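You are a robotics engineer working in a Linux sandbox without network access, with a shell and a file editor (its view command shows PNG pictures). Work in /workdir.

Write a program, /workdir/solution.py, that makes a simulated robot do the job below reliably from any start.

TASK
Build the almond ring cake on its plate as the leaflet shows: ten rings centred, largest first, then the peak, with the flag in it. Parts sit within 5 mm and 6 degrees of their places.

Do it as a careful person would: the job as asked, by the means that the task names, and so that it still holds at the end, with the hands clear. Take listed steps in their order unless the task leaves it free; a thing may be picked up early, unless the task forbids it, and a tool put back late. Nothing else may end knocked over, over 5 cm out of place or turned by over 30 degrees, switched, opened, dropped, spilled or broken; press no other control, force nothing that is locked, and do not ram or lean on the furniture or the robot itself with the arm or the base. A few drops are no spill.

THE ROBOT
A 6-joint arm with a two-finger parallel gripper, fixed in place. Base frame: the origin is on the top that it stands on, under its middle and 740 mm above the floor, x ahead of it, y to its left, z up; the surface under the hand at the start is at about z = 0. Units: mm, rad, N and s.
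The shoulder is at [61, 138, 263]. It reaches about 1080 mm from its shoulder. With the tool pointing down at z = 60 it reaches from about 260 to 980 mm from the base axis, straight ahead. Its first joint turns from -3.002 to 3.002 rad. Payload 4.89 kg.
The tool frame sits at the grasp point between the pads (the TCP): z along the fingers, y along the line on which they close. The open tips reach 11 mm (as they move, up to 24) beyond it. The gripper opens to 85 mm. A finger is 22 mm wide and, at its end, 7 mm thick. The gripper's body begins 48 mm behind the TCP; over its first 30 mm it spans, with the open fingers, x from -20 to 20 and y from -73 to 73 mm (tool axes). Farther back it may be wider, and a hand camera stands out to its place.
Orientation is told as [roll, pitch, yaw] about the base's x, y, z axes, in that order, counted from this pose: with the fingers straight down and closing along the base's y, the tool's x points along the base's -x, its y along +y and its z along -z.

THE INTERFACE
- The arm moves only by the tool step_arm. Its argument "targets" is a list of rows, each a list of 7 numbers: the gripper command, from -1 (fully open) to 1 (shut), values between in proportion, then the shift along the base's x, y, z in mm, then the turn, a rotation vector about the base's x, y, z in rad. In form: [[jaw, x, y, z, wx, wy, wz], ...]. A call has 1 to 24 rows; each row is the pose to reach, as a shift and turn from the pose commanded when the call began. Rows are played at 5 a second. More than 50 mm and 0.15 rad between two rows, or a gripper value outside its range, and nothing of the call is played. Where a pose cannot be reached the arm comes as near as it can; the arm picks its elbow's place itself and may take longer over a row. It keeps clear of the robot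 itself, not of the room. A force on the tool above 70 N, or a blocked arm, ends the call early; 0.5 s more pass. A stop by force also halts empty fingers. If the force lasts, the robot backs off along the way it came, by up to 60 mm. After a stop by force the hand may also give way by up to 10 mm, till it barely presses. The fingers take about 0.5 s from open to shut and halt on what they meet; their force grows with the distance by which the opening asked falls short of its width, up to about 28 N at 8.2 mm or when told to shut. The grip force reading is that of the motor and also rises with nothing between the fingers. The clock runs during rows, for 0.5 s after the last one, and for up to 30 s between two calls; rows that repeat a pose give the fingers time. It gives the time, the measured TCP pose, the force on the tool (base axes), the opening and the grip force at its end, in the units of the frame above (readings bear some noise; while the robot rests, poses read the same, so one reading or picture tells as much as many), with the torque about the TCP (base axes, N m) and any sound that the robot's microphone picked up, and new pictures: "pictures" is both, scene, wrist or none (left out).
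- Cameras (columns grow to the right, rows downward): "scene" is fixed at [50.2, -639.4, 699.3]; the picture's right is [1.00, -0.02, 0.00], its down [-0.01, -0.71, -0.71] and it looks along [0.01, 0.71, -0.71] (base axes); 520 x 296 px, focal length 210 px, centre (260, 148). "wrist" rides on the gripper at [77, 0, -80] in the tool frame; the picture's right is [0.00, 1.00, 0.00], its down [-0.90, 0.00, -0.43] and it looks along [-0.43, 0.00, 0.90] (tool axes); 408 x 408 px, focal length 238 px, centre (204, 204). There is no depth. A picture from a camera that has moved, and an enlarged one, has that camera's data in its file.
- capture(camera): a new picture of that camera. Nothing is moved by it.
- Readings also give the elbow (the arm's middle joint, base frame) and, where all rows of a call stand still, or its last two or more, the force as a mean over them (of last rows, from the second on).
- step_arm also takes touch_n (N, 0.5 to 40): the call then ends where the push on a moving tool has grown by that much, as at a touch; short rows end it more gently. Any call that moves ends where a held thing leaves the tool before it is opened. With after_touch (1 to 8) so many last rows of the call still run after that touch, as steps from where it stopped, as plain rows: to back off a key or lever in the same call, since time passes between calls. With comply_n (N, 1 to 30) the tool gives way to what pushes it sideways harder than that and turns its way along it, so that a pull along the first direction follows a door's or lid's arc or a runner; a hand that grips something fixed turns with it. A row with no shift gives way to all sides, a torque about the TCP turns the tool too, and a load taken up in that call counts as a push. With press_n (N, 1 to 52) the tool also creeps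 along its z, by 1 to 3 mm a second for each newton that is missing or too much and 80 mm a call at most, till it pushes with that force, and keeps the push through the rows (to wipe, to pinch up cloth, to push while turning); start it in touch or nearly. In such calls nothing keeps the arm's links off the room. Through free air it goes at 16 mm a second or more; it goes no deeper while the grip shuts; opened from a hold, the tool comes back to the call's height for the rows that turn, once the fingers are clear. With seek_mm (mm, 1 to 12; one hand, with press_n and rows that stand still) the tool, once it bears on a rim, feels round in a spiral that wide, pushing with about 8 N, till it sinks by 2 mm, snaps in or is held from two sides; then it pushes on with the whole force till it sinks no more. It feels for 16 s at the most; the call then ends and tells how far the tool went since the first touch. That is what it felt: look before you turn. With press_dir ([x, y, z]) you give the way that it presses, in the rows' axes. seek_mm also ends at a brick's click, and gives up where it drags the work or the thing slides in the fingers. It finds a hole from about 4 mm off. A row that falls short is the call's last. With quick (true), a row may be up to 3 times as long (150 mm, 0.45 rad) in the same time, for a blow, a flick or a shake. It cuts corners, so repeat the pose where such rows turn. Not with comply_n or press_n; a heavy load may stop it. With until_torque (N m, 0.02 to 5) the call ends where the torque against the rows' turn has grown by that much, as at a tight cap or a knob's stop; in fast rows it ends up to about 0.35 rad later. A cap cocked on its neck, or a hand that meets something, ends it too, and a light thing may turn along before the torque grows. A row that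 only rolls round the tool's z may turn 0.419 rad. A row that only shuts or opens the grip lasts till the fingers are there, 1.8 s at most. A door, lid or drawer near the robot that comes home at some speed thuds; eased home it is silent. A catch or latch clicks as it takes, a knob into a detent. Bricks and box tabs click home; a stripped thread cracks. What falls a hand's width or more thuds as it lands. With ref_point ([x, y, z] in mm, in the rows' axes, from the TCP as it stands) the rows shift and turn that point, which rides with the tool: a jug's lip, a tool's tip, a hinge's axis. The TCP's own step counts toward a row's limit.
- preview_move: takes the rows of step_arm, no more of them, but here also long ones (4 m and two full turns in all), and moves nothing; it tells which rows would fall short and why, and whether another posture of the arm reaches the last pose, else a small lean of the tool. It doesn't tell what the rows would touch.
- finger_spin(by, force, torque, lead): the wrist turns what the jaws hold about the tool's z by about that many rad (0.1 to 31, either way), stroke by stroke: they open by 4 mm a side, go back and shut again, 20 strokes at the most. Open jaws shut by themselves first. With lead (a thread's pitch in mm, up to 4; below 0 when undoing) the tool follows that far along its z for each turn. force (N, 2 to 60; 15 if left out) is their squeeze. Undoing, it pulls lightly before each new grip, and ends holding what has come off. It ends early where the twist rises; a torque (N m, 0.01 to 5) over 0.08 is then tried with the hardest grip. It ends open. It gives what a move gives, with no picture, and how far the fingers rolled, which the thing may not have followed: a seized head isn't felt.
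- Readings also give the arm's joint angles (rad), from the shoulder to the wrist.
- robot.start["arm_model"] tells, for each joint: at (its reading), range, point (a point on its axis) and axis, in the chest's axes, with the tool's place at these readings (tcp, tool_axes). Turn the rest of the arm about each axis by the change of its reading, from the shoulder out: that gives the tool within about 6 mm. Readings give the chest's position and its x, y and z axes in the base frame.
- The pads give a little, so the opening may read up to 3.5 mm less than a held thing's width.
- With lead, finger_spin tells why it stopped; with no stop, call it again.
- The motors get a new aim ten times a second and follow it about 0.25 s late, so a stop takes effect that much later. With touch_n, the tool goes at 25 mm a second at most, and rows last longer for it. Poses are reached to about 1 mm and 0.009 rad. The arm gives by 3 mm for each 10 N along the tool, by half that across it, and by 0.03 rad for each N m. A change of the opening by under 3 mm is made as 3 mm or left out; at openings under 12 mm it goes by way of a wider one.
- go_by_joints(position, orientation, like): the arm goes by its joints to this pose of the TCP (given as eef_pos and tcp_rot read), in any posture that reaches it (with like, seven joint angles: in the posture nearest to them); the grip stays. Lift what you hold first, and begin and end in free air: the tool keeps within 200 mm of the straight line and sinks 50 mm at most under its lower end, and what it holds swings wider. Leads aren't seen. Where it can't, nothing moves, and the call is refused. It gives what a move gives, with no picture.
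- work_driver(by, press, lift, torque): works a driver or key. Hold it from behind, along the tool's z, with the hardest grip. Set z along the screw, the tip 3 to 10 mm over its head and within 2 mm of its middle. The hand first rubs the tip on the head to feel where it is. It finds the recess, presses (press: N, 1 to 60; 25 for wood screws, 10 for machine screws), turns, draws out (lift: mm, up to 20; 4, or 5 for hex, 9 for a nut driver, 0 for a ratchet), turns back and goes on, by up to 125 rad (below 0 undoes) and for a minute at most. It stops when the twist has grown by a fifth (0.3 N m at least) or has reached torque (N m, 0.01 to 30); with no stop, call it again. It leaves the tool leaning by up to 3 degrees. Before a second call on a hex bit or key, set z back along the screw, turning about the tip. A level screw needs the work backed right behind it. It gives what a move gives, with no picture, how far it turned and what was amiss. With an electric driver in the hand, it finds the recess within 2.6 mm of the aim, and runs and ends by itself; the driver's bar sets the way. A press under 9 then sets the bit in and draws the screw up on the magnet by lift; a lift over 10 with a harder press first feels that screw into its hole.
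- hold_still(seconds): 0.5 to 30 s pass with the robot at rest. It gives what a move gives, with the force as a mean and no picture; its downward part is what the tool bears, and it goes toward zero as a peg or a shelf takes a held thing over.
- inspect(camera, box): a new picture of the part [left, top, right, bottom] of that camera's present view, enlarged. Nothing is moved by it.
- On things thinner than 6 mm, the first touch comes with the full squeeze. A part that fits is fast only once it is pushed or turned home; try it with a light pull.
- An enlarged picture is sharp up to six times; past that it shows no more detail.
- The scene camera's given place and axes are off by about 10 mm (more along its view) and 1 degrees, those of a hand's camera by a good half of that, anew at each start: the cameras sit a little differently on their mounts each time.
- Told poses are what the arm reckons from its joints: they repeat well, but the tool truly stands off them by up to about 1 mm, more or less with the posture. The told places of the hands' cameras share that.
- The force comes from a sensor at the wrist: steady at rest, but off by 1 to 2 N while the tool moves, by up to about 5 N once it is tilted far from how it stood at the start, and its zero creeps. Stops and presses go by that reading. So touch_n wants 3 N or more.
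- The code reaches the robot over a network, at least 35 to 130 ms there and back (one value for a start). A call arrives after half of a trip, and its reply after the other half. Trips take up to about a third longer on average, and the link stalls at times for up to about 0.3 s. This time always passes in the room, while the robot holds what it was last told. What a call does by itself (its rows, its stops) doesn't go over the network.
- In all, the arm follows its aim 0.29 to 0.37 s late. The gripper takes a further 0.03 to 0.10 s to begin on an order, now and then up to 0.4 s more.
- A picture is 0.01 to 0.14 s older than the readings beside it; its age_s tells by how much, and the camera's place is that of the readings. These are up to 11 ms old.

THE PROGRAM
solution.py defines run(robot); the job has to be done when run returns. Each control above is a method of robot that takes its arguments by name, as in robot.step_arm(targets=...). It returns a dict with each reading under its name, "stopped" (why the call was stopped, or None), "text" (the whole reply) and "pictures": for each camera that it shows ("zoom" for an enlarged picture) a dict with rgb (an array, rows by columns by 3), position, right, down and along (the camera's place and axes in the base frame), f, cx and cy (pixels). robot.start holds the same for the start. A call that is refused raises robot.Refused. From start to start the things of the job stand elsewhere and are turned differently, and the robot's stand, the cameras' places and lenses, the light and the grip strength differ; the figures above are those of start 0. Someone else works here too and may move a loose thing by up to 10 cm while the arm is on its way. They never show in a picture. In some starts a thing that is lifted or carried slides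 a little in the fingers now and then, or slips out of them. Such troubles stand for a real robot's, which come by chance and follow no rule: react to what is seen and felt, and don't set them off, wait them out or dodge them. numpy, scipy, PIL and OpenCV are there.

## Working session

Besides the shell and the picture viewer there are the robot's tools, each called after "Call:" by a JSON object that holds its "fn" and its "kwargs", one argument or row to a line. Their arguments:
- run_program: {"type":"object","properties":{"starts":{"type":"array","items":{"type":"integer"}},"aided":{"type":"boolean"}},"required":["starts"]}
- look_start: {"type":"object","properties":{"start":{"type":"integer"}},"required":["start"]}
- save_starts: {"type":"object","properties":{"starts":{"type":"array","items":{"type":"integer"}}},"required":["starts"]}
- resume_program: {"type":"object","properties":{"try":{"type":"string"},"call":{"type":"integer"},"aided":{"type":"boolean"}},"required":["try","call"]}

Start 0 reads:
clock: 0.0
eef_pos: [621.3, 128.7, 353.3]
tcp_rot: [0.0, 0.0, 0.002]
contact_force: [0.0, 0.0, 0.0]
moment: [0.0, 0.0, 0.0]
opening: 85.1
gripper_force: 0.0
joint angles: [-0.009, 0.183, 0.0, 1.607, 1.791, 1.571, -0.01]
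elbow: [137.9, 5.8, 681.2]
chest position: [-0.0, 0.0, 263.0]
chest axes: [[1.0, 0.0, 0.0], [0.0, 1.0, 0.0], [0.0, 0.0, 1.0]]
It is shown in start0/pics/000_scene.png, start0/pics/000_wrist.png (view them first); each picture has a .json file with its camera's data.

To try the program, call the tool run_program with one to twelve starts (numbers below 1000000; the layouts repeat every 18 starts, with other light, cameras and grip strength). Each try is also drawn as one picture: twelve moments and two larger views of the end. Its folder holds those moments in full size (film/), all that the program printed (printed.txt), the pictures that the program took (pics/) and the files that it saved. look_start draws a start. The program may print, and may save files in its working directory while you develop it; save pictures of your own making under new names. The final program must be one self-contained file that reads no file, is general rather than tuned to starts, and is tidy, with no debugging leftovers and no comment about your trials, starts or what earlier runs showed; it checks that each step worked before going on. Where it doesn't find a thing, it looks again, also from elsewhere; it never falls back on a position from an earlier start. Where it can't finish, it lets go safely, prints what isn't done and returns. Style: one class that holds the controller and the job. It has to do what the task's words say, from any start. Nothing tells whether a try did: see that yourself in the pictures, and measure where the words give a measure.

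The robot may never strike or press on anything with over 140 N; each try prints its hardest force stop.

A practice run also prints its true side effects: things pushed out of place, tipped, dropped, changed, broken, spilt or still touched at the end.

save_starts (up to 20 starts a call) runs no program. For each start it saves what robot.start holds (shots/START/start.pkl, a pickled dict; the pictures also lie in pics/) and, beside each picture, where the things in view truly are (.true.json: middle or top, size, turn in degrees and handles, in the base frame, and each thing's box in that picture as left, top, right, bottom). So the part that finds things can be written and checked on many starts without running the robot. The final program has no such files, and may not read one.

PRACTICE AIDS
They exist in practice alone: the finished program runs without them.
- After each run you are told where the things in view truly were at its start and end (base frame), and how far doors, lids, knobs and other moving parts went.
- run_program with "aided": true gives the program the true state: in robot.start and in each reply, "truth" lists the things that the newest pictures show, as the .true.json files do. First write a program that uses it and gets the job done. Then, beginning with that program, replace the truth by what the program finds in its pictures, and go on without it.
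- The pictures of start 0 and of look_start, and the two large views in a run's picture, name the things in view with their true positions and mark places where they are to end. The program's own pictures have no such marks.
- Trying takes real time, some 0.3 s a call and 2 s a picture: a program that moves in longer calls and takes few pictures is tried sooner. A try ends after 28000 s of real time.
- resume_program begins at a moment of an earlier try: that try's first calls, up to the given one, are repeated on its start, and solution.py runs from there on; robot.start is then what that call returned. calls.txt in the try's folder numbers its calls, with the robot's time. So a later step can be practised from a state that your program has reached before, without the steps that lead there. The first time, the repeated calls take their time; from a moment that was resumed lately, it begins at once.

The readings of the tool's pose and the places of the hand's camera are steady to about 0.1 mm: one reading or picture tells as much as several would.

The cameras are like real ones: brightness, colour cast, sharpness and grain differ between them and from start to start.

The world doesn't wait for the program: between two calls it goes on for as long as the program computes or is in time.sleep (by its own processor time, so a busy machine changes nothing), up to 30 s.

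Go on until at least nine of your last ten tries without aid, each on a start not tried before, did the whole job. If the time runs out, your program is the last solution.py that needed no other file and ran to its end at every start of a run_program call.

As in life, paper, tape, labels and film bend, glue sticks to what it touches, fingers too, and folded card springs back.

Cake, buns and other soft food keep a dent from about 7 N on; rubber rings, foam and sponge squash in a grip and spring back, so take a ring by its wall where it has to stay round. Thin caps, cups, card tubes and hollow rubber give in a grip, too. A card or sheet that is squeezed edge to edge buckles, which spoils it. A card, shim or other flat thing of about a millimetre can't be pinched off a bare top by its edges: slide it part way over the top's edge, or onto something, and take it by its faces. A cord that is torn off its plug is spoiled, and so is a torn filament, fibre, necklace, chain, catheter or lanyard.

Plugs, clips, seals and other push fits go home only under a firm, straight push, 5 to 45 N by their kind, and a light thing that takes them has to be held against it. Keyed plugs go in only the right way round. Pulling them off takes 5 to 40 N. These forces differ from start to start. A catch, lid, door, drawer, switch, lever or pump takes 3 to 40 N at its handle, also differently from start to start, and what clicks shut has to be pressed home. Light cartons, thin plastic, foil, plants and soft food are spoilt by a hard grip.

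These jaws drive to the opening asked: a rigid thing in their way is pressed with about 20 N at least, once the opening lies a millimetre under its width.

```bash
cd /workdir; ls -laR . | head -50; cat start0/pics/*.json; nproc; free -g; python3 -c "import cv2, scipy, numpy, sys; print(sys.version, cv2.__version__, scipy.__version__, numpy.__version__)"; pip list 2>/dev/null
```

```text
.:
total 16
drwxr-xr-x  4 agent agent 4096 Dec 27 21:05 .
drwxr-xr-x 22 root  root  4096 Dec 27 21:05 ..
drwxr-xr-x  2 agent agent 4096 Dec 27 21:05 pics
drwxr-xr-x  3 agent agent 4096 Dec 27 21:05 start0

./pics:
total 8
drwxr-xr-x 2 agent agent 4096 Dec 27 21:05 .
drwxr-xr-x 4 agent agent 4096 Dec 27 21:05 ..

./start0:
total 12
drwxr-xr-x 3 agent agent 4096 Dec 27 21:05 .
drwxr-xr-x 4 agent agent 4096 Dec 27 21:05 ..
drwxr-xr-x 2 agent agent 4096 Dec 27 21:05 pics

./start0/pics:
total 584
drwxr-xr-x 2 agent agent   4096 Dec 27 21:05 .
drwxr-xr-x 3 agent agent   4096 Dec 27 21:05 ..
-rw-r--r-- 1 agent agent    194 Jan  1  1970 000_scene.json
-rw-r--r-- 1 agent agent 296495 Jan  1  1970 000_scene.png
-rw-r--r-- 1 agent agent    191 Jan  1  1970 000_wrist.json
-rw-r--r-- 1 agent agent 281903 Jan  1  1970 000_wrist.png
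{"position": [50.2, -639.4, 699.3], "right": [0.9999, -0.0171, 0.0], "down": [-0.0121, -0.7083, -0.7058], "along": [0.012, 0.7057, -0.7084], "f": 210.3, "cx": 260.0, "cy": 148.0, "age_s": 0.051}{"position": [544.2, 128.3, 433.2], "right": [-0.0007, 1.0, 0.0008], "down": [0.9032, 0.0002, 0.4292], "along": [0.4292, 0.001, -0.9032], "f": 237.9, "cx": 204.0, "cy": 204.0, "age_s": 0.043}2
               total        used        free      shared  buff/cache   available
Mem:               3           0           3           0           0           3
Swap:              0           0           0
3.13.15 (main, Aug  5 2026, 12:25:43) [GCC 15.3.0] 4.12.0 1.16.1 2.3.5
```

View /workdir/start0/pics/000_scene.png

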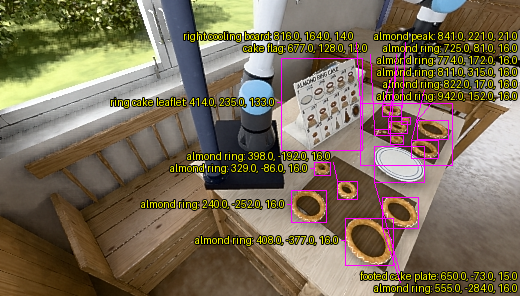

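View /workdir/start0/pics/000_wrist.png

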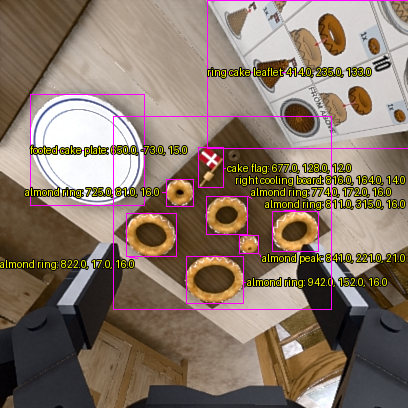

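Call:
{"fn": "save_starts", "kwargs": {
  "starts": [0,1,2,3,4,5,6,7,8,9,10,11,12,13,14,15,16,17]
}}

```text
shots/0: start.pkl, pics/000_scene.true.json, pics/000_wrist.true.json
shots/1: start.pkl, pics/000_scene.true.json, pics/000_wrist.true.json
shots/2: start.pkl, pics/000_scene.true.json, pics/000_wrist.true.json
shots/3: start.pkl, pics/000_scene.true.json, pics/000_wrist.true.json
shots/4: start.pkl, pics/000_scene.true.json, pics/000_wrist.true.json
shots/5: start.pkl, pics/000_scene.true.json, pics/000_wrist.true.json
shots/6: start.pkl, pics/000_scene.true.json, pics/000_wrist.true.json
shots/7: start.pkl, pics/000_scene.true.json, pics/000_wrist.true.json
shots/8: start.pkl, pics/000_scene.true.json, pics/000_wrist.true.json
shots/9: start.pkl, pics/000_scene.true.json, pics/000_wrist.true.json
shots/10: start.pkl, pics/000_scene.true.json, pics/000_wrist.true.json
shots/11: start.pkl, pics/000_scene.true.json, pics/000_wrist.true.json
shots/12: start.pkl, pics/000_scene.true.json, pics/000_wrist.true.json
shots/13: start.pkl, pics/000_scene.true.json, pics/000_wrist.true.json
shots/14: start.pkl, pics/000_scene.true.json, pics/000_wrist.true.json
shots/15: start.pkl, pics/000_scene.true.json, pics/000_wrist.true.json
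shots/16: start.pkl, pics/000_scene.true.json, pics/000_wrist.true.json
shots/17: start.pkl, pics/000_scene.true.json, pics/000_wrist.true.json
```

Call:
{"fn": "look_start", "kwargs": {
  "start": 1
}}

```text
clock: 0.0
eef_pos: [581.6, 130.6, 275.1]
tcp_rot: [0.0, 0.002, 0.0]
contact_force: [0.0, 0.0, 0.0]
moment: [0.0, 0.0, 0.0]
opening: 85.1
gripper_force: 0.1
joint angles: [-0.007, 0.155, 0.0, 1.852, 2.005, 1.571, -0.005]
elbow: [126.1, 7.0, 683.2]
chest position: [-0.1, -0.1, 263.1]
chest axes: [[1.0, 0.0004, 0.0], [-0.0004, 1.0, 0.0], [0.0, 0.0, 1.0]]
pictures: runs/002_start1/pics/000_scene.png, runs/002_start1/pics/000_wrist.png
```

```bash
cd /workdir; ls -R shots/0 runs; cat shots/0/pics/000_scene.true.json; echo; cat shots/0/pics/000_wrist.true.json; python3 -c "
import pickle
d=pickle.load(open('shots/0/start.pkl','rb'))
for k,v in d.items():
    if k=='pictures':
        for c,p in v.items(): print(c,{a:(b if a!='rgb' else b.shape) for a,b in p.items()})
    else: print(k,v)
"
```

```text
runs:
002_start1

runs/002_start1:
pics

runs/002_start1/pics:
000_scene.json
000_scene.png
000_wrist.json
000_wrist.png

shots/0:
pics
start.pkl

shots/0/pics:
000_scene.json
000_scene.png
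000_scene.true.json
000_wrist.json
000_wrist.png
000_wrist.true.json
{"time_s": 0.0, "things": [{"name": "footed cake plate", "centre": [650.0, -73.0, 15.0], "size": [190.0, 190.0, 30.0], "yaw": 145.0, "tilt": 0, "foot_top_z": [0.0, 30.0], "box": [374, 146, 424, 182]}, {"name": "almond ring", "centre": [408.0, -377.0, 16.0], "size": [139.0, 139.0, 16.0], "yaw": -41.0, "tilt": 0, "foot_top_z": [8.0, 24.0], "box": [345, 218, 393, 265]}, {"name": "almond ring", "centre": [942.0, 152.0, 16.0], "size": [129.0, 129.0, 16.0], "yaw": 44.0, "tilt": 0, "foot_top_z": [8.0, 24.0], "box": [417, 120, 448, 139]}, {"name": "almond ring", "centre": [240.0, -252.0, 16.0], "size": [119.0, 119.0, 16.0], "yaw": 47.0, "tilt": 0, "foot_top_z": [8.0, 24.0], "box": [291, 190, 326, 222]}, {"name": "almond ring", "centre": [555.0, -284.0, 16.0], "size": [109.0, 109.0, 16.0], "yaw": -117.0, "tilt": 0, "foot_top_z": [8.0, 24.0], "box": [382, 197, 418, 228]}, {"name": "almond ring", "centre": [822.0, 17.0, 16.0], "size": [99.0, 99.0, 16.0], "yaw": 44.0, "tilt": 0, "foot_top_z": [8.0, 24.0], "box": [411, 140, 438, 158]}, {"name": "almond ring", "centre": [811.0, 315.0, 16.0], "size": [89.0, 89.0, 16.0], "yaw": 44.0, "tilt": 0, "foot_top_z": [8.0, 24.0], "box": [382, 105, 401, 116]}, {"name": "almond ring", "centre": [774.0, 172.0, 16.0], "size": [79.0, 79.0, 16.0], "yaw": 44.0, "tilt": 0, "foot_top_z": [8.0, 24.0], "box": [388, 121, 407, 133]}, {"name": "almond ring", "centre": [398.0, -192.0, 16.0], "size": [69.0, 69.0, 16.0], "yaw": -77.0, "tilt": 0, "foot_top_z": [8.0, 24.0], "box": [337, 181, 357, 199]}, {"name": "almond ring", "centre": [329.0, -86.0, 16.0], "size": [59.0, 59.0, 16.0], "yaw": -51.0, "tilt": 0, "foot_top_z": [8.0, 24.0], "box": [314, 162, 330, 175]}, {"name": "almond ring", "centre":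 [725.0, 81.0, 16.0], "size": [48.0, 48.0, 16.0], "yaw": 44.0, "tilt": 0, "foot_top_z": [8.0, 24.0], "box": [390, 135, 403, 144]}, {"name": "almond peak", "centre": [841.0, 221.0, 21.0], "size": [38.0, 38.0, 25.0], "yaw": -151.0, "tilt": 0, "foot_top_z": [8.0, 33.0], "box": [401, 117, 410, 124]}, {"name": "cake flag", "centre": [677.0, 128.0, 12.0], "size": [42.0, 13.0, 66.0], "yaw": -127.0, "tilt": 90, "foot_top_z": [2.0, 22.0], "box": [374, 129, 390, 135]}, {"name": "ring cake leaflet", "centre": [414.0, 235.0, 133.0], "size": [420.0, 193.0, 265.0], "yaw": 37.0, "tilt": 0, "foot_top_z": [0.0, 265.0], "box": [281, 58, 362, 150]}, {"name": "right cooling board", "centre": [816.0, 164.0, 14.0], "size": [310.0, 340.0, 28.0], "yaw": 44.0, "tilt": 0, "foot_top_z": [0.0, 28.0], "box": [360, 103, 452, 165]}]}
{"time_s": 0.0, "things": [{"name": "footed cake plate", "centre": [650.0, -73.0, 15.0], "size": [190.0, 190.0, 30.0], "yaw": 145.0, "tilt": 0, "foot_top_z": [0.0, 30.0], "box": [30, 94, 144, 205]}, {"name": "almond ring", "centre": [408.0, -377.0, 16.0], "size": [139.0, 139.0, 16.0], "yaw": -41.0, "tilt": 0, "foot_top_z": [8.0, 24.0]}, {"name": "almond ring", "centre": [942.0, 152.0, 16.0], "size": [129.0, 129.0, 16.0], "yaw": 44.0, "tilt": 0, "foot_top_z": [8.0, 24.0], "box": [186, 256, 243, 303]}, {"name": "almond ring", "centre": [240.0, -252.0, 16.0], "size": [119.0, 119.0, 16.0], "yaw": 47.0, "tilt": 0, "foot_top_z": [8.0, 24.0]}, {"name": "almond ring", "centre": [555.0, -284.0, 16.0], "size": [109.0, 109.0, 16.0], "yaw": -117.0, "tilt": 0, "foot_top_z": [8.0, 24.0]}, {"name": "almond ring", "centre": [822.0, 17.0, 16.0], "size": [99.0, 99.0, 16.0], "yaw": 44.0, "tilt": 0, "foot_top_z": [8.0, 24.0], "box": [126, 213, 176, 256]}, {"name": "almond ring", "centre": [811.0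, 315.0, 16.0], "size": [89.0, 89.0, 16.0], "yaw": 44.0, "tilt": 0, "foot_top_z": [8.0, 24.0], "box": [272, 211, 318, 251]}, {"name": "almond ring", "centre": [774.0, 172.0, 16.0], "size": [79.0, 79.0, 16.0], "yaw": 44.0, "tilt": 0, "foot_top_z": [8.0, 24.0], "box": [206, 196, 247, 234]}, {"name": "almond ring", "centre": [398.0, -192.0, 16.0], "size": [69.0, 69.0, 16.0], "yaw": -77.0, "tilt": 0, "foot_top_z": [8.0, 24.0]}, {"name": "almond ring", "centre": [329.0, -86.0, 16.0], "size": [59.0, 59.0, 16.0], "yaw": -51.0, "tilt": 0, "foot_top_z": [8.0, 24.0]}, {"name": "almond ring", "centre": [725.0, 81.0, 16.0], "size": [48.0, 48.0, 16.0], "yaw": 44.0, "tilt": 0, "foot_top_z": [8.0, 24.0], "box": [166, 179, 193, 206]}, {"name": "almond peak", "centre": [841.0, 221.0, 21.0], "size": [38.0, 38.0, 25.0], "yaw": -151.0, "tilt": 0, "foot_top_z": [8.0, 33.0], "box": [239, 235, 258, 253]}, {"name": "cake flag", "centre": [677.0, 128.0, 12.0], "size": [42.0, 13.0, 66.0], "yaw": -127.0, "tilt": 90, "foot_top_z": [2.0, 22.0], "box": [198, 147, 223, 187]}, {"name": "ring cake leaflet", "centre": [414.0, 235.0, 133.0], "size": [420.0, 193.0, 265.0], "yaw": 37.0, "tilt": 0, "foot_top_z": [0.0, 265.0], "box": [207, 0, 408, 148]}, {"name": "right cooling board", "centre": [816.0, 164.0, 14.0], "size": [310.0, 340.0, 28.0], "yaw": 44.0, "tilt": 0, "foot_top_z": [0.0, 28.0], "box": [113, 116, 331, 309]}]}stopped None
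text clock: 0.0
eef_pos: [621.3, 128.7, 353.3]
tcp_rot: [0.0, 0.0, 0.002]
contact_force: [0.0, 0.0, 0.0]
moment: [0.0, 0.0, 0.0]
opening: 85.1
gripper_force: 0.0
joint angles: [-0.009, 0.183, 0.0, 1.607, 1.791, 1.571, -0.01]
elbow: [137.9, 5.8, 681.2]
chest position: [-0.0, 0.0, 263.0]
chest axes: [[1.0, 0.0, 0.0], [0.0, 1.0, 0.0], [0.0, 0.0, 1.0]]
clock 0.0
eef_pos [621.3, 128.7, 353.3]
tcp_rot [0.0, 0.0, 0.002]
contact_force [0.0, 0.0, 0.0]
moment [0.0, 0.0, 0.0]
opening 85.1
gripper_force 0.0
joint angles [-0.009, 0.183, 0.0, 1.607, 1.791, 1.571, -0.01]
elbow [137.9, 5.8, 681.2]
chest position [-0.0, 0.0, 263.0]
chest axes [[1.0, 0.0, 0.0], [0.0, 1.0, 0.0], [0.0, 0.0, 1.0]]
scene {'position': array([  50.2, -639.4,  699.3]), 'right': array([ 0.9999, -0.0171,  0.    ]), 'down': array([-0.0121, -0.7083, -0.7058]), 'along': array([ 0.012 ,  0.7057, -0.7084]), 'f': 210.3, 'cx': 260.0, 'cy': 148.0, 'age_s': 0.051, 'rgb': (296, 520, 3)}
wrist {'position': array([544.2, 128.3, 433.2]), 'right': array([-7.e-04,  1.e+00,  8.e-04]), 'down': array([9.032e-01, 2.000e-04, 4.292e-01]), 'along': array([ 0.4292,  0.001 , -0.9032]), 'f': 237.9, 'cx': 204.0, 'cy': 204.0, 'age_s': 0.043, 'rgb': (408, 408, 3)}
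arm_model {'at': [-0.00908, 0.18361, 0.0, 1.60727, 1.79141, 1.57132, -0.01012], 'range': [[-2.96706, 2.96706], [-1.65806, 1.95477], [0.0, 0.0], [0.03491, 2.86234], [-1.15192, 4.76475], [-2.96706, 2.96706], [-3.05433, 3.05433]], 'point': [[60.0, 0.0, 0.0], [61.3, 138.0, 0.0], [61.3, 138.0, 0.0], [137.6, 6.3, 417.9], [520.2, 2.8, 332.3], [521.3, 129.8, 332.3], [621.4, 128.8, 232.3]], 'axis': [[0.0, 0.0, 1.0], [0.0091, 1.0, 0.0], [0.0, 0.0, 0.0], [0.0091, 1.0, 0.0], [-0.0091, -1.0, 0.0], [-1.0, 0.0091, -0.0004], [0.0004, -0.0005, -1.0]], 'slides': [False, False, False, False, False, False, False], 'tcp': [621.4, 128.8, 90.3], 'tool_axes': [[-1.0, -0.0011, -0.0004], [-0.0011, 1.0, -0.0005], [0.0004, -0.0005, -1.0]]}
```

View /workdir/runs/002_start1/pics/000_scene.png

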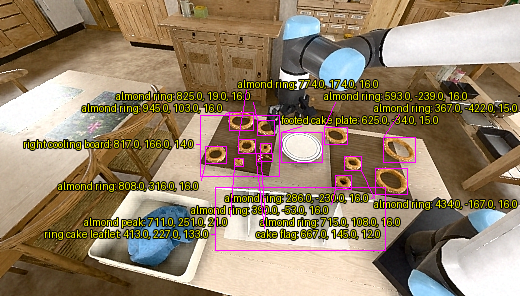

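```bash
cd /workdir; mkdir -p dev; cat > dev/ov.py <<'E'
import pickle, json, numpy as np, cv2
S=[];W=[]
for s in range(18):
    d=pickle.load(open(f'shots/{s}/start.pkl','rb'))
    sc=d['pictures']['scene']; w=d['pictures']['wrist']
    print(s,d['eef_pos'],d['tcp_rot'],sc['position'],sc['along'],sc['f'],sc['rgb'].shape,w['f'],w['rgb'].shape, d['chest position'])
    S.append(sc['rgb']);W.append(w['rgb'])
    t=json.load(open(f'shots/{s}/pics/000_scene.true.json'))['things']
    for x in t:
        print('    ',x['name'],x['centre'],x['size'],x['yaw'],x['tilt'],x['foot_top_z']) if 'ring'!=x['name'][-4:] else None
    print('    rings',[(int(x['size'][0]),int(x['centre'][0]),int(x['centre'][1])) for x in t if x['name'][-4:]=='ring'])
for k in range(2):
    im=np.vstack([np.hstack(S[9*k+3*i:9*k+3*i+3]) for i in range(3)])
    cv2.imwrite(f'dev/sc{k}.png',im[:,:,::-1])
    im=np.vstack([np.hstack(W[9*k+3*i:9*k+3*i+3]) for i in range(3)])
    cv2.imwrite(f'dev/wr{k}.png',im[:,:,::-1])
E
python3 dev/ov.py
```

```text
0 [621.3, 128.7, 353.3] [0.0, 0.0, 0.002] [  50.2 -639.4  699.3] [ 0.012   0.7057 -0.7084] 210.3 (296, 520, 3) 237.9 (408, 408, 3) [-0.0, 0.0, 263.0]
     footed cake plate [650.0, -73.0, 15.0] [190.0, 190.0, 30.0] 145.0 0 [0.0, 30.0]
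     almond peak [841.0, 221.0, 21.0] [38.0, 38.0, 25.0] -151.0 0 [8.0, 33.0]
     cake flag [677.0, 128.0, 12.0] [42.0, 13.0, 66.0] -127.0 90 [2.0, 22.0]
     ring cake leaflet [414.0, 235.0, 133.0] [420.0, 193.0, 265.0] 37.0 0 [0.0, 265.0]
     right cooling board [816.0, 164.0, 14.0] [310.0, 340.0, 28.0] 44.0 0 [0.0, 28.0]
    rings [(139, 408, -377), (129, 942, 152), (119, 240, -252), (109, 555, -284), (99, 822, 17), (89, 811, 315), (79, 774, 172), (69, 398, -192), (59, 329, -86), (48, 725, 81)]
1 [581.6, 130.6, 275.1] [0.0, 0.002, 0.0] [228.2 494.4 698.7] [ 0.5443 -0.3693 -0.7533] 196.7 (296, 520, 3) 237.9 (408, 408, 3) [-0.1, -0.1, 263.1]
     footed cake plate [625.0, -34.0, 15.0] [190.0, 190.0, 30.0] -135.0 0 [0.0, 30.0]
     almond peak [711.0, 251.0, 21.0] [38.0, 38.0, 25.0] 45.0 0 [8.0, 33.0]
     cake flag [667.0, 145.0, 12.0] [42.0, 13.0, 66.0] 116.0 90 [2.0, 22.0]
     ring cake leaflet [413.0, 227.0, 133.0] [420.0, 193.0, 265.0] 51.0 0 [0.0, 265.0]
     right cooling board [817.0, 166.0, 14.0] [310.0, 340.0, 28.0] 45.0 0 [0.0, 28.0]
    rings [(139, 367, -422), (129, 945, 103), (119, 286, -230), (109, 593, -239), (99, 825, 19), (89, 808, 316), (79, 774, 174), (69, 434, -167), (59, 390, -53), (48, 715, 108)]
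2 [428.0, 342.4, 331.4] [0.0, 0.0, 0.0] [  56.  -491.   699.4] [ 0.3959  0.5937 -0.7005] 192.8 (296, 520, 3) 237.9 (408, 408, 3) [0.1, 0.1, 263.1]
     footed cake plate [600.0, 50.0, 15.0] [190.0, 190.0, 30.0] 126.0 0 [0.0, 30.0]
     almond peak [781.0, 271.0, 21.0] [38.0, 38.0, 25.0] -39.0 0 [8.0, 33.0]
     cake flag [1002.0, 302.0, 7.0] [42.0, 13.0, 66.0] 107.0 99 [-6.0, 19.0]
     ring cake leaflet [410.0, 208.0, 133.0] [420.0, 193.0, 265.0] 42.0 0 [0.0, 265.0]
    rings [(139, 403, -399), (129, 972, 195), (119, 322, -194), (109, 583, -209), (99, 883, 76), (89, 872, 333), (79, 816, 174), (69, 467, -148), (59, 424, -65), (48, 754, 125)]
3 [388.7, 187.5, 286.3] [0.0, 0.0, 0.0] [  60.9 -495.2  540.8] [ 0.7218  0.3222 -0.6125] 166.1 (296, 520, 3) 237.9 (408, 408, 3) [-0.1, -0.0, 262.7]
     footed cake plate [557.0, 6.0, 15.0] [190.0, 190.0, 30.0] 39.0 0 [0.0, 30.0]
     almond peak [696.0, 202.0, 21.0] [38.0, 38.0, 25.0] -54.0 0 [8.0, 33.0]
     cake flag [699.0, 121.0, 22.0] [42.0, 13.0, 66.0] -14.0 92 [4.0, 39.0]
     ring cake leaflet [385.0, 199.0, 133.0] [420.0, 193.0, 265.0] 50.0 0 [0.0, 265.0]
    rings [(139, 368, -384), (129, 935, 194), (119, 185, -277), (109, 541, -278), (99, 834, 33), (89, 827, 307), (79, 780, 168), (69, 408, -188), (59, 362, -70), (48, 720, 102)]
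4 [521.0, 248.1, 273.0] [0.0, 0.0, 0.0] [ 396.2 -639.4  700.1] [-0.2551  0.705  -0.6618] 195.4 (296, 520, 3) 237.9 (408, 408, 3) [0.0, 0.0, 262.8]
     footed cake plate [563.0, 4.0, 15.0] [190.0, 190.0, 30.0] 45.0 0 [0.0, 30.0]
     almond peak [721.0, 245.0, 21.0] [38.0, 38.0, 25.0] 141.0 0 [8.0, 33.0]
     cake flag [693.0, 140.0, 12.0] [42.0, 13.0, 66.0] 127.0 90 [2.0, 22.0]
     ring cake leaflet [361.0, 177.0, 133.0] [420.0, 193.0, 265.0] 50.0 0 [0.0, 265.0]
     right cooling board [817.0, 166.0, 14.0] [310.0, 340.0, 28.0] 45.0 0 [0.0, 28.0]
     washing basin [590.0, 612.0, 43.0] [295.0, 225.0, 85.0] 45.0 0 [0.0, 85.0]
    rings [(139, 424, -357), (129, 967, 173), (119, 205, -268), (109, 595, -252), (99, 833, 35), (89, 785, 332), (79, 774, 173), (69, 467, -139), (59, 342, -124), (48, 727, 81)]
5 [537.9, 92.7, 254.2] [0.0, 0.002, 0.0] [ 218.5 -639.2  539.6] [-0.0993  0.7161 -0.6908] 184.0 (296, 520, 3) 237.9 (408, 408, 3) [0.1, -0.1, 263.0]
     footed cake plate [557.0, 19.0, 15.0] [190.0, 190.0, 30.0] 40.0 0 [0.0, 30.0]
     almond peak [728.0, 240.0, 21.0] [38.0, 38.0, 25.0] -91.0 0 [8.0, 33.0]
     cake flag [690.0, 117.0, 12.0] [42.0, 13.0, 66.0] -69.0 90 [2.0, 22.0]
     ring cake leaflet [387.0, 208.0, 133.0] [420.0, 193.0, 265.0] 41.0 0 [0.0, 265.0]
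     right cooling board [817.0, 166.0, 14.0] [310.0, 340.0, 28.0] 45.0 0 [0.0, 28.0]
     left cooling board [408.0, -229.0, 4.0] [310.0, 340.0, 8.0] 45.0 0 [0.0, 8.0]
    rings [(139, 371, -410), (129, 976, 129), (119, 212, -264), (109, 577, -248), (99, 825, 19), (89, 855, 277), (79, 774, 174), (69, 469, -147), (59, 345, -123), (48, 727, 81)]
6 [556.8, 223.0, 312.9] [0.0, 0.002, 0.0] [  60.6 -494.9  540.5] [ 0.6996  0.3362 -0.6305] 199.6 (296, 520, 3) 237.9 (408, 408, 3) [0.2, 0.1, 262.9]
     footed cake plate [600.0, -86.0, 15.0] [190.0, 190.0, 30.0] 46.0 0 [0.0, 30.0]
     almond peak [675.0, 216.0, 21.0] [38.0, 38.0, 25.0] 45.0 0 [8.0, 33.0]
     cake flag [631.0, 114.0, 12.0] [42.0, 13.0, 66.0] -91.0 90 [2.0, 22.0]
     ring cake leaflet [376.0, 169.0, 133.0] [420.0, 193.0, 265.0] 45.0 0 [0.0, 265.0]
     right cooling board [781.0, 131.0, 14.0] [310.0, 340.0, 28.0] 45.0 0 [0.0, 28.0]
    rings [(139, 366, -439), (129, 931, 90), (119, 246, -261), (109, 532, -335), (99, 790, -16), (89, 834, 211), (79, 739, 138), (69, 462, -195), (59, 390, -115), (48, 692, 45)]
7 [463.1, 373.8, 333.9] [0.0, 0.0, 0.0] [ 219.5 -638.1  540.7] [-0.0333  0.7899 -0.6124] 174.1 (296, 520, 3) 237.9 (408, 408, 3) [-0.1, -0.1, 263.0]
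     footed cake plate [558.0, 10.0, 15.0] [190.0, 190.0, 30.0] 40.0 0 [0.0, 30.0]
     almond peak [708.0, 246.0, 21.0] [38.0, 38.0, 25.0] 48.0 0 [8.0, 33.0]
     cake flag [682.0, 154.0, 12.0] [42.0, 13.0, 66.0] -43.0 90 [2.0, 22.0]
     ring cake leaflet [360.0, 174.0, 133.0] [420.0, 193.0, 265.0] 44.0 0 [0.0, 265.0]Traceback (most recent call last):
  File "/workdir/dev/ov.py", line 10, in <module>
    print('    ',x['name'],x['centre'],x['size'],x['yaw'],x['tilt'],x['foot_top_z']) if 'ring'!=x['name'][-4:] else None
                                       ~^^^^^^^^
KeyError: 'size'
```

```bash
cd /workdir; sed -i "s/print('    ',x\['name'\],x\['centre'\],x\['size'\],x\['yaw'\],x\['tilt'\],x\['foot_top_z'\])/print('    ',*[v for k,v in x.items() if k!='box'])/" dev/ov.py; python3 dev/ov.py | tail -n +52
```

```text
     almond peak [708.0, 246.0, 21.0] [38.0, 38.0, 25.0] 48.0 0 [8.0, 33.0]
     cake flag [682.0, 154.0, 12.0] [42.0, 13.0, 66.0] -43.0 90 [2.0, 22.0]
     ring cake leaflet [360.0, 174.0, 133.0] [420.0, 193.0, 265.0] 44.0 0 [0.0, 265.0]
     blue t-shirt [588.0, 622.0, 37.0] [[676.0, 677.0, 12.0], [536.0, 695.0, 51.0], [513.0, 538.0, 13.0], [640.0, 523.0, 6.0]] 118.0 [[630.0, 643.0, 5.0], [595.0, 601.0, 5.0], [532.0, 539.0, 5.0], [584.0, 691.0, 5.0]] 0.19 [566.0, 602.0, 61.0]
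     washing basin [590.0, 612.0, 43.0] [295.0, 225.0, 85.0] 45.0 0 [0.0, 85.0]
    rings [(139, 441, -380), (129, 942, 111), (119, 224, -282), (109, 598, -245), (99, 833, 19), (89, 803, 315), (79, 757, 182), (69, 470, -176), (59, 351, -77), (48, 732, 76)]
8 [505.3, -107.2, 295.4] [0.0, 0.0, 0.0] [ 404.7 -641.2  538.7] [ 0.3107  0.5789 -0.7539] 194.7 (296, 520, 3) 237.9 (408, 408, 3) [-0.0, 0.0, 263.0]
     footed cake plate [566.0, 14.0, 15.0] [190.0, 190.0, 30.0] 45.0 0 [0.0, 30.0]
     almond peak [713.0, 241.0, 21.0] [38.0, 38.0, 25.0] 50.0 0 [8.0, 33.0]
     cake flag [888.0, 275.0, 12.0] [42.0, 13.0, 66.0] -138.0 90 [2.0, 22.0]
     left cooling board [407.0, -240.0, 4.0] [310.0, 340.0, 8.0] 44.0 0 [0.0, 8.0]
     ring cake leaflet [421.0, 236.0, 133.0] [420.0, 193.0, 265.0] 44.0 0 [0.0, 265.0]
    rings [(139, 392, -420), (129, 924, 151), (119, 205, -274), (109, 577, -275), (99, 853, 7), (89, 805, 314), (79, 783, 168), (69, 446, -176), (59, 419, -47), (48, 708, 122)]
9 [611.2, -89.8, 325.9] [0.0, 0.0, 0.0] [225.5 491.  699.3] [ 0.3687 -0.5979 -0.7118] 233.5 (296, 520, 3) 237.9 (408, 408, 3) [-0.1, -0.2, 262.9]
     footed cake plate [569.0, 11.0, 15.0] [190.0, 190.0, 30.0] 48.0 0 [0.0, 30.0]
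     almond peak [869.0, 248.0, 21.0] [38.0, 38.0, 25.0] 150.0 0 [8.0, 33.0]
     cake flag [648.0, 168.0, 12.0] [42.0, 13.0, 66.0] -68.0 90 [2.0, 22.0]
     left cooling board [414.0, -237.0, 4.0] [310.0, 340.0, 8.0] 45.0 0 [0.0, 8.0]
     ring cake leaflet [411.0, 218.0, 133.0] [420.0, 193.0, 265.0] 53.0 0 [0.0, 265.0]
    rings [(139, 395, -438), (129, 974, 154), (119, 302, -221), (109, 583, -263), (99, 848, 26), (89, 808, 304), (79, 786, 176), (69, 472, -192), (59, 378, -87), (48, 745, 80)]
10 [478.0, 200.3, 273.3] [0.0, 0.0, 0.002] [ 221.1 -639.4  539.4] [ 0.0748  0.7068 -0.7035] 188.3 (296, 520, 3) 237.9 (408, 408, 3) [-0.0, -0.0, 263.0]
     footed cake plate [561.0, 34.0, 15.0] [190.0, 190.0, 30.0] 47.0 0 [0.0, 30.0]
     almond peak [719.0, 228.0, 21.0] [38.0, 38.0, 25.0] 100.0 0 [8.0, 33.0]
     cake flag [661.0, 187.0, 42.0] [42.0, 13.0, 66.0] 45.0 0 [9.0, 75.0]
     ring cake leaflet [372.0, 160.0, 133.0] [420.0, 193.0, 265.0] 42.0 0 [0.0, 265.0]
     right cooling board [817.0, 166.0, 14.0] [310.0, 340.0, 28.0] 45.0 0 [0.0, 28.0]
    rings [(139, 358, -427), (129, 937, 187), (119, 219, -261), (109, 563, -318), (99, 823, 45), (89, 818, 296), (79, 774, 173), (69, 443, -242), (59, 357, -129), (48, 684, 120)]
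11 [451.0, 11.0, 251.9] [0.0, -0.001, 0.002] [  53.1 -489.9  539.3] [ 0.2069  0.673  -0.7101] 223.5 (296, 520, 3) 237.9 (408, 408, 3) [-0.0, -0.1, 263.0]
     footed cake plate [601.0, 50.0, 15.0] [190.0, 190.0, 30.0] 45.0 0 [0.0, 30.0]
     almond peak [791.0, 281.0, 21.0] [38.0, 38.0, 25.0] -65.0 0 [8.0, 33.0]
     cake flag [639.0, 227.0, 12.0] [42.0, 13.0, 66.0] 155.0 94 [-1.0, 24.0]
     ring cake leaflet [373.0, 191.0, 133.0] [420.0, 193.0, 265.0] 48.0 0 [0.0, 265.0]
     left cooling board [450.0, -203.0, 4.0] [310.0, 340.0, 8.0] 43.0 0 [0.0, 8.0]
    rings [(139, 414, -372), (129, 964, 203), (119, 323, -192), (109, 621, -252), (99, 871, 57), (89, 826, 379), (79, 894, 302), (69, 449, -141), (59, 433, 2), (48, 704, 184)]
12 [554.4, 190.4, 311.7] [-0.002, 0.002, 0.0] [ 402.5 -638.9  540.4] [ 0.1657  0.7332 -0.6595] 187.3 (296, 520, 3) 237.9 (408, 408, 3) [-0.1, 0.0, 262.9]
     footed cake plate [590.0, -2.0, 15.0] [190.0, 190.0, 30.0] -43.0 0 [0.0, 30.0]
     almond peak [711.0, 251.0, 21.0] [38.0, 38.0, 25.0] 45.0 0 [8.0, 33.0]
     cake flag [655.0, 125.0, 11.0] [42.0, 13.0, 66.0] -169.0 97 [-3.0, 26.0]
     ring cake leaflet [406.0, 218.0, 133.0] [420.0, 193.0, 265.0] 49.0 0 [0.0, 265.0]
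     right cooling board [817.0, 166.0, 14.0] [310.0, 340.0, 28.0] 45.0 0 [0.0, 28.0]
    rings [(139, 417, -374), (129, 943, 157), (119, 187, -257), (109, 534, -253), (99, 825, 19), (89, 861, 278), (79, 774, 174), (69, 423, -183), (59, 341, -86), (48, 727, 81)]
13 [428.9, 436.8, 330.9] [0.0, 0.0, 0.0] [  58.4 -642.3  700.2] [ 0.5605  0.51   -0.6525] 196.8 (296, 520, 3) 237.9 (408, 408, 3) [0.0, 0.2, 263.0]
     footed cake plate [548.0, 12.0, 15.0] [190.0, 190.0, 30.0] 46.0 0 [0.0, 30.0]
     almond peak [711.0, 251.0, 21.0] [38.0, 38.0, 25.0] 45.0 0 [8.0, 33.0]
     cake flag [919.0, 315.0, 6.0] [42.0, 13.0, 66.0] 132.0 98 [-6.0, 18.0]
     blue t-shirt [588.0, 622.0, 37.0] [[676.0, 677.0, 12.0], [536.0, 695.0, 51.0], [513.0, 538.0, 13.0], [640.0, 523.0, 6.0]] 118.0 [[630.0, 643.0, 5.0], [595.0, 601.0, 5.0], [532.0, 539.0, 5.0], [584.0, 691.0, 5.0]] 0.19 [566.0, 602.0, 61.0]
     washing basin [590.0, 612.0, 43.0] [295.0, 225.0, 85.0] 45.0 0 [0.0, 85.0]
     ring cake leaflet [337.0, 158.0, 133.0] [420.0, 193.0, 265.0] 51.0 0 [0.0, 265.0]
    rings [(139, 360, -384), (129, 969, 153), (119, 286, -230), (109, 579, -227), (99, 807, 37), (89, 788, 331), (79, 774, 173), (69, 437, -260), (59, 371, -99), (48, 714, 99)]
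14 [620.8, 159.8, 352.7] [0.0, 0.0, 0.0] [  56.4 -490.8  540. ] [ 0.426   0.6104 -0.6678] 181.0 (296, 520, 3) 237.9 (408, 408, 3) [-0.0, -0.0, 263.0]
     footed cake plate [555.0, 19.0, 15.0] [190.0, 190.0, 30.0] 46.0 0 [0.0, 30.0]
     almond peak [711.0, 251.0, 21.0] [38.0, 38.0, 25.0] 45.0 0 [8.0, 33.0]
     cake flag [661.0, 187.0, 42.0] [42.0, 13.0, 66.0] 45.0 0 [9.0, 75.0]
     ring cake leaflet [375.0, 168.0, 133.0] [420.0, 193.0, 265.0] 46.0 0 [0.0, 265.0]
     right cooling board [817.0, 166.0, 14.0] [310.0, 340.0, 28.0] 45.0 0 [0.0, 28.0]
    rings [(139, 409, -426), (129, 975, 155), (119, 226, -275), (109, 560, -270), (99, 825, 19), (89, 835, 269), (79, 774, 173), (69, 462, -129), (59, 342, -76), (48, 694, 115)]
15 [621.9, 140.2, 353.7] [0.002, -0.003, -0.002] [  50.3 -638.9  539.8] [ 0.0186  0.7358 -0.677 ] 179.7 (296, 520, 3) 237.9 (408, 408, 3) [0.0, -0.1, 263.2]
     footed cake plate [563.0, 21.0, 15.0] [190.0, 190.0, 30.0] 38.0 0 [0.0, 30.0]
     almond peak [711.0, 251.0, 21.0] [38.0, 38.0, 25.0] 45.0 0 [8.0, 33.0]
     cake flag [911.0, 48.0, 12.0] [42.0, 13.0, 66.0] 123.0 90 [2.0, 22.0]
     ring cake leaflet [365.0, 167.0, 133.0] [420.0, 193.0, 265.0] 42.0 0 [0.0, 265.0]
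     right cooling board [817.0, 166.0, 14.0] [310.0, 340.0, 28.0] 45.0 0 [0.0, 28.0]
    rings [(139, 457, -401), (129, 943, 156), (119, 197, -285), (109, 544, -255), (99, 825, 19), (89, 810, 327), (79, 774, 173), (69, 402, -185), (59, 345, -89), (48, 694, 116)]
16 [534.0, -138.6, 337.2] [0.0, 0.002, 0.002] [ 229.  -643.1  540.1] [ 0.598   0.4582 -0.6576] 189.9 (296, 520, 3) 237.9 (408, 408, 3) [0.1, 0.2, 263.0]
     footed cake plate [601.0, -40.0, 15.0] [190.0, 190.0, 30.0] -132.0 0 [0.0, 30.0]
     almond peak [865.0, 217.0, 21.0] [38.0, 38.0, 25.0] 88.0 0 [8.0, 33.0]
     cake flag [706.0, 118.0, 12.0] [42.0, 13.0, 66.0] 136.0 90 [2.0, 22.0]
     left cooling board [394.0, -246.0, 4.0] [310.0, 340.0, 8.0] 42.0 0 [0.0, 8.0]
     ring cake leaflet [401.0, 195.0, 133.0] [420.0, 193.0, 265.0] 47.0 0 [0.0, 265.0]
    rings [(139, 397, -367), (129, 957, 145), (119, 194, -250), (109, 528, -261), (99, 825, 19), (89, 812, 330), (79, 787, 162), (69, 415, -194), (59, 389, -111), (48, 942, 309)]
17 [406.1, 408.9, 294.4] [0.0, 0.0, 0.0] [ 226.7 -640.5  540.4] [ 0.4466  0.6271 -0.6382] 221.0 (296, 520, 3) 237.9 (408, 408, 3) [0.2, 0.1, 263.0]
     footed cake plate [572.0, 2.0, 15.0] [190.0, 190.0, 30.0] 47.0 0 [0.0, 30.0]
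     almond peak [737.0, 256.0, 21.0] [38.0, 38.0, 25.0] 60.0 0 [8.0, 33.0]
     cake flag [667.0, 124.0, 12.0] [42.0, 13.0, 66.0] -156.0 94 [0.0, 24.0]
     ring cake leaflet [377.0, 195.0, 133.0] [420.0, 193.0, 265.0] 41.0 0 [0.0, 265.0]
     blue t-shirt [588.0, 622.0, 37.0] [[676.0, 677.0, 12.0], [536.0, 695.0, 51.0], [513.0, 538.0, 13.0], [640.0, 523.0, 6.0]] 118.0 [[630.0, 643.0, 5.0], [595.0, 601.0, 5.0], [532.0, 539.0, 5.0], [584.0, 691.0, 5.0]] 0.19 [566.0, 602.0, 61.0]
     washing basin [590.0, 612.0, 43.0] [295.0, 225.0, 85.0] 45.0 0 [0.0, 85.0]
    rings [(139, 375, -438), (129, 943, 156), (119, 228, -266), (109, 490, -293), (99, 843, 33), (89, 808, 316), (79, 774, 173), (69, 421, -163), (59, 389, -35), (48, 716, 83)]
```

View /workdir/dev/sc0.png

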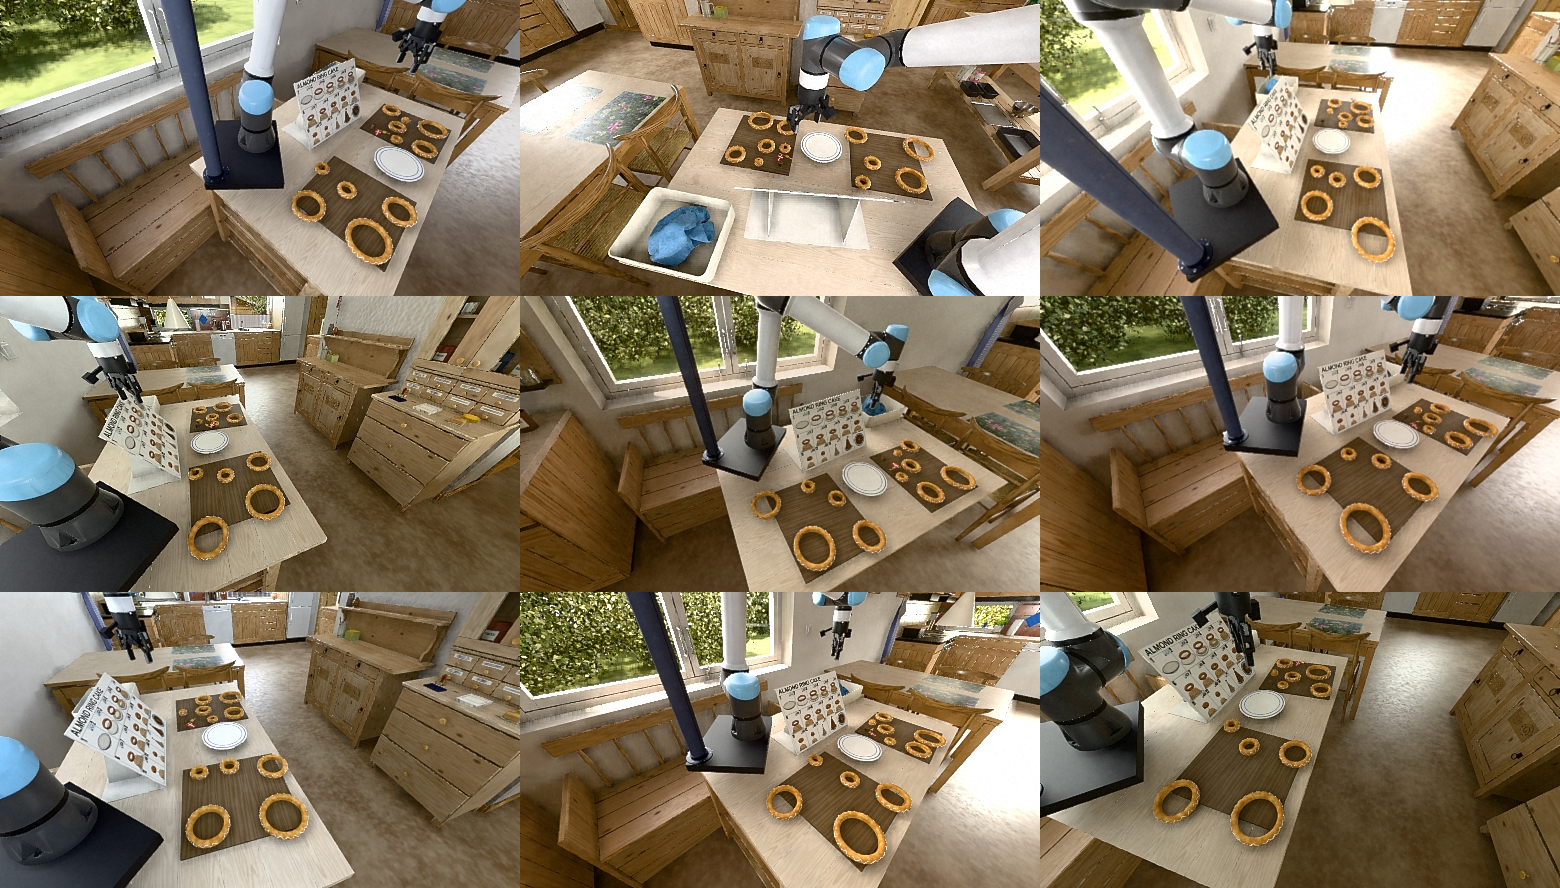

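View /workdir/dev/wr0.png

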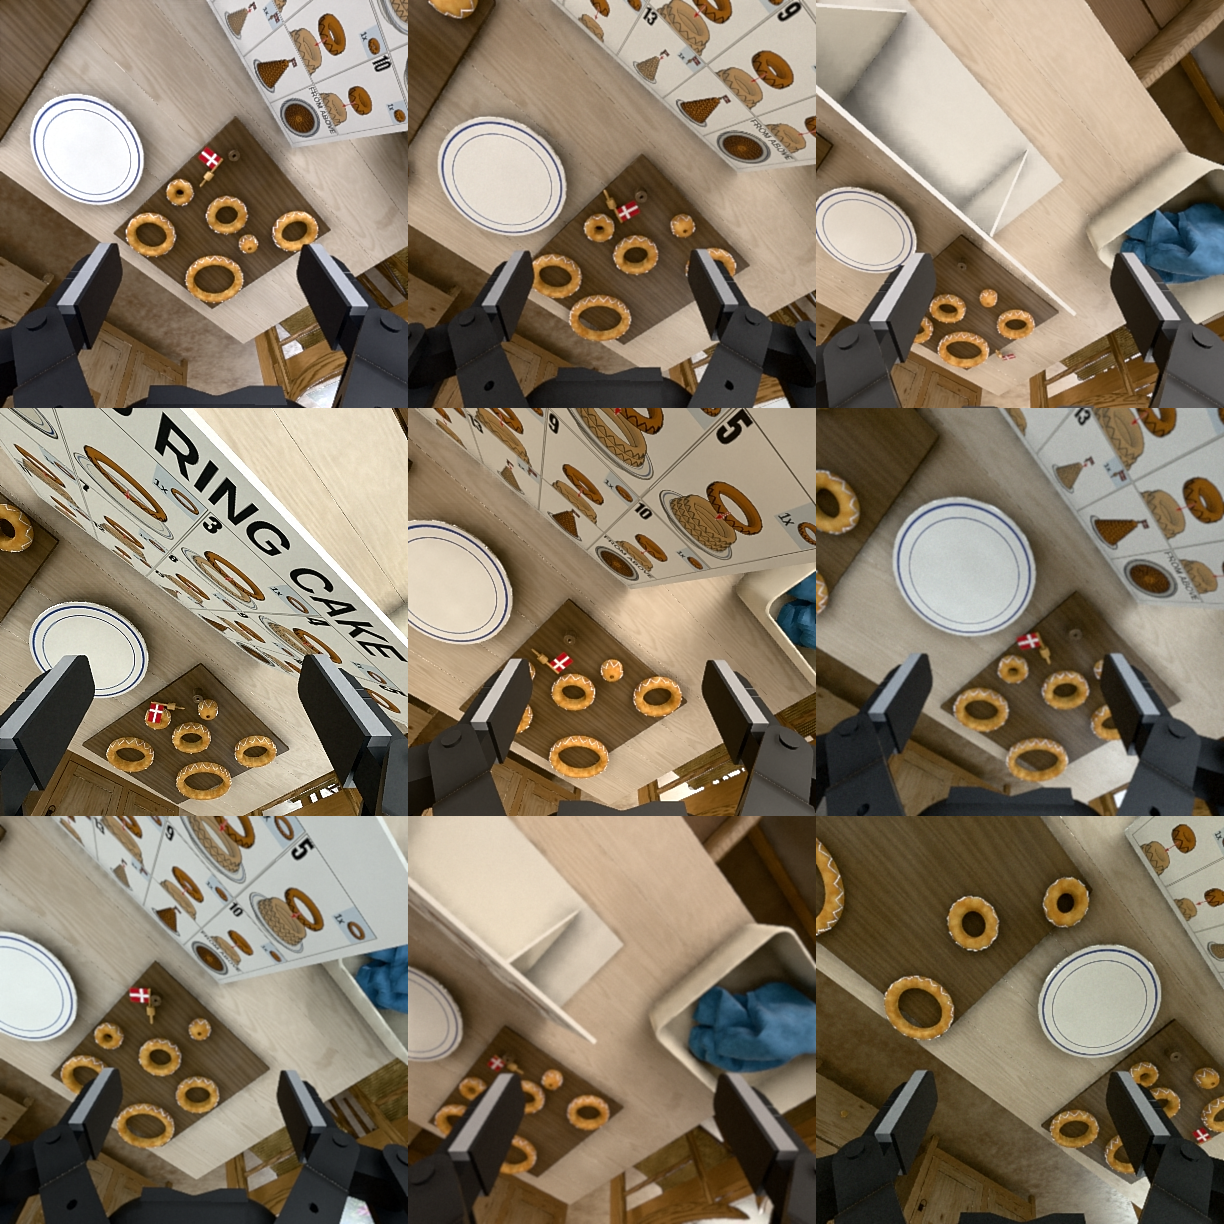

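```bash
cd /workdir; cat > dev/base.py <<'E'
import numpy as np, cv2, pickle
from scipy.spatial.transform import Rotation as Rot
R0=np.diag([-1.,1.,-1.])
def rpy(r): return Rot.from_euler('xyz',r).as_matrix()@R0
def down(yaw,pitch=0.): return Rot.from_euler('z',yaw).as_matrix()@Rot.from_euler('y',pitch).as_matrix()@R0
class Arm:
    def __init__(s,robot):
        s.r=robot; s.last=robot.start; s.p=np.array(robot.start['eef_pos'],float); s.R=rpy(robot.start['tcp_rot']); s.jaw=-1.; s.n=0
    def go(s,p=None,R=None,jaw=None,step=40,rstep=0.12,hold=1,**kw):
        p=s.p if p is None else np.array(p,float); R=s.R if R is None else R
        if jaw is not None: s.jaw=jaw
        while True:
            d=p-s.p; w=Rot.from_matrix(R@s.R.T).as_rotvec()
            n=int(max(1,np.ceil(np.linalg.norm(d)/step),np.ceil(np.linalg.norm(w)/rstep)))
            m=min(n,24-hold)
            rows=[[s.jaw,*(d*(i+1)/n),*(w*(i+1)/n)] for i in range(m)]
            rows+= [rows[-1]]*hold
            o=s.r.step_arm(targets=[[float(v) for v in r] for r in rows],**kw); s.last=o
            if o['stopped']:
                print('STOP',o['stopped'],o['text']); s.p=np.array(o['eef_pos'],float); s.R=rpy(o['tcp_rot']); return o
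            s.p=s.p+d*m/n; s.R=Rot.from_rotvec(w*m/n).as_matrix()@s.R
            if m==n: return o
    def snap(s,name,cam='wrist',box=None):
        o=s.r.capture(camera=cam) if box is None else s.r.inspect(camera=cam,box=[int(b) for b in box])
        pic=o['pictures'][cam if box is None else 'zoom']
        pickle.dump({'pic':pic,'o':{k:v for k,v in o.items() if k!='pictures'},'p':s.p,'R':s.R},open(f'{name}.pkl','wb'))
        cv2.imwrite(f'{name}.png',pic['rgb'][:,:,::-1])
        return pic
def proj(pic,X):
    d=np.asarray(X,float)-pic['position']
    z=d@pic['along']
    return np.stack([pic['cx']+pic['f']*(d@pic['right'])/z,pic['cy']+pic['f']*(d@pic['down'])/z],-1)
E
cat dev/base.py > solution.py; cat >> solution.py <<'E'
def run(robot):
    a=Arm(robot)
    T=robot.start['truth']
    print(T)
    th=T if isinstance(T,list) else T['things']
    get=lambda n:[t for t in th if t['name']==n]
    a.snap('leaf_scene','scene',[281,58,368,150])
    o=a.go([650,-50,350]); print(o['text']); print(o.keys())
    # look at leaflet
    a.go([580,60,260],down(np.radians(127),-0.75))
    a.snap('leaf')
    a.snap('leafz1',box=[0,0,204,204]);a.snap('leafz2',box=[204,0,408,204]);a.snap('leafz3',box=[0,150,204,354]);a.snap('leafz4',box=[204,150,408,354])
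    a.go([650,-50,350],down(0))
    f=np.array(get('cake flag')[0]['centre'])
    a.go([f[0]+20,f[1],350])
    a.go([f[0]+20,f[1],90])
    pic=a.snap('flag'); u=proj(pic,f); a.snap('flagz',box=[u[0]-60,u[1]-60,u[0]+60,u[1]+60])
    f=np.array(get('almond peak')[0]['centre'])
    a.go([f[0]+20,f[1],90])
    pic=a.snap('peak'); u=proj(pic,f); a.snap('peakz',box=[u[0]-45,u[1]-45,u[0]+45,u[1]+45])
    a.go([f[0]-30,f[1],60],down(0,-0.5))
    pic=a.snap('peak2'); u=proj(pic,f); a.snap('peak2z',box=[u[0]-55,u[1]-55,u[0]+55,u[1]+55])
    a.go([650,-73,150],down(0))
    a.snap('plate')
    a.go([408,-377,150],down(0))
    a.snap('ring')
    a.go([408,-377,70],down(0))
    a.snap('ring2')
    a.go([408,-377,70],down(0,-0.6))
    a.snap('ring3')
    print(a.last['text'])
E
```

```text
(no output)
```

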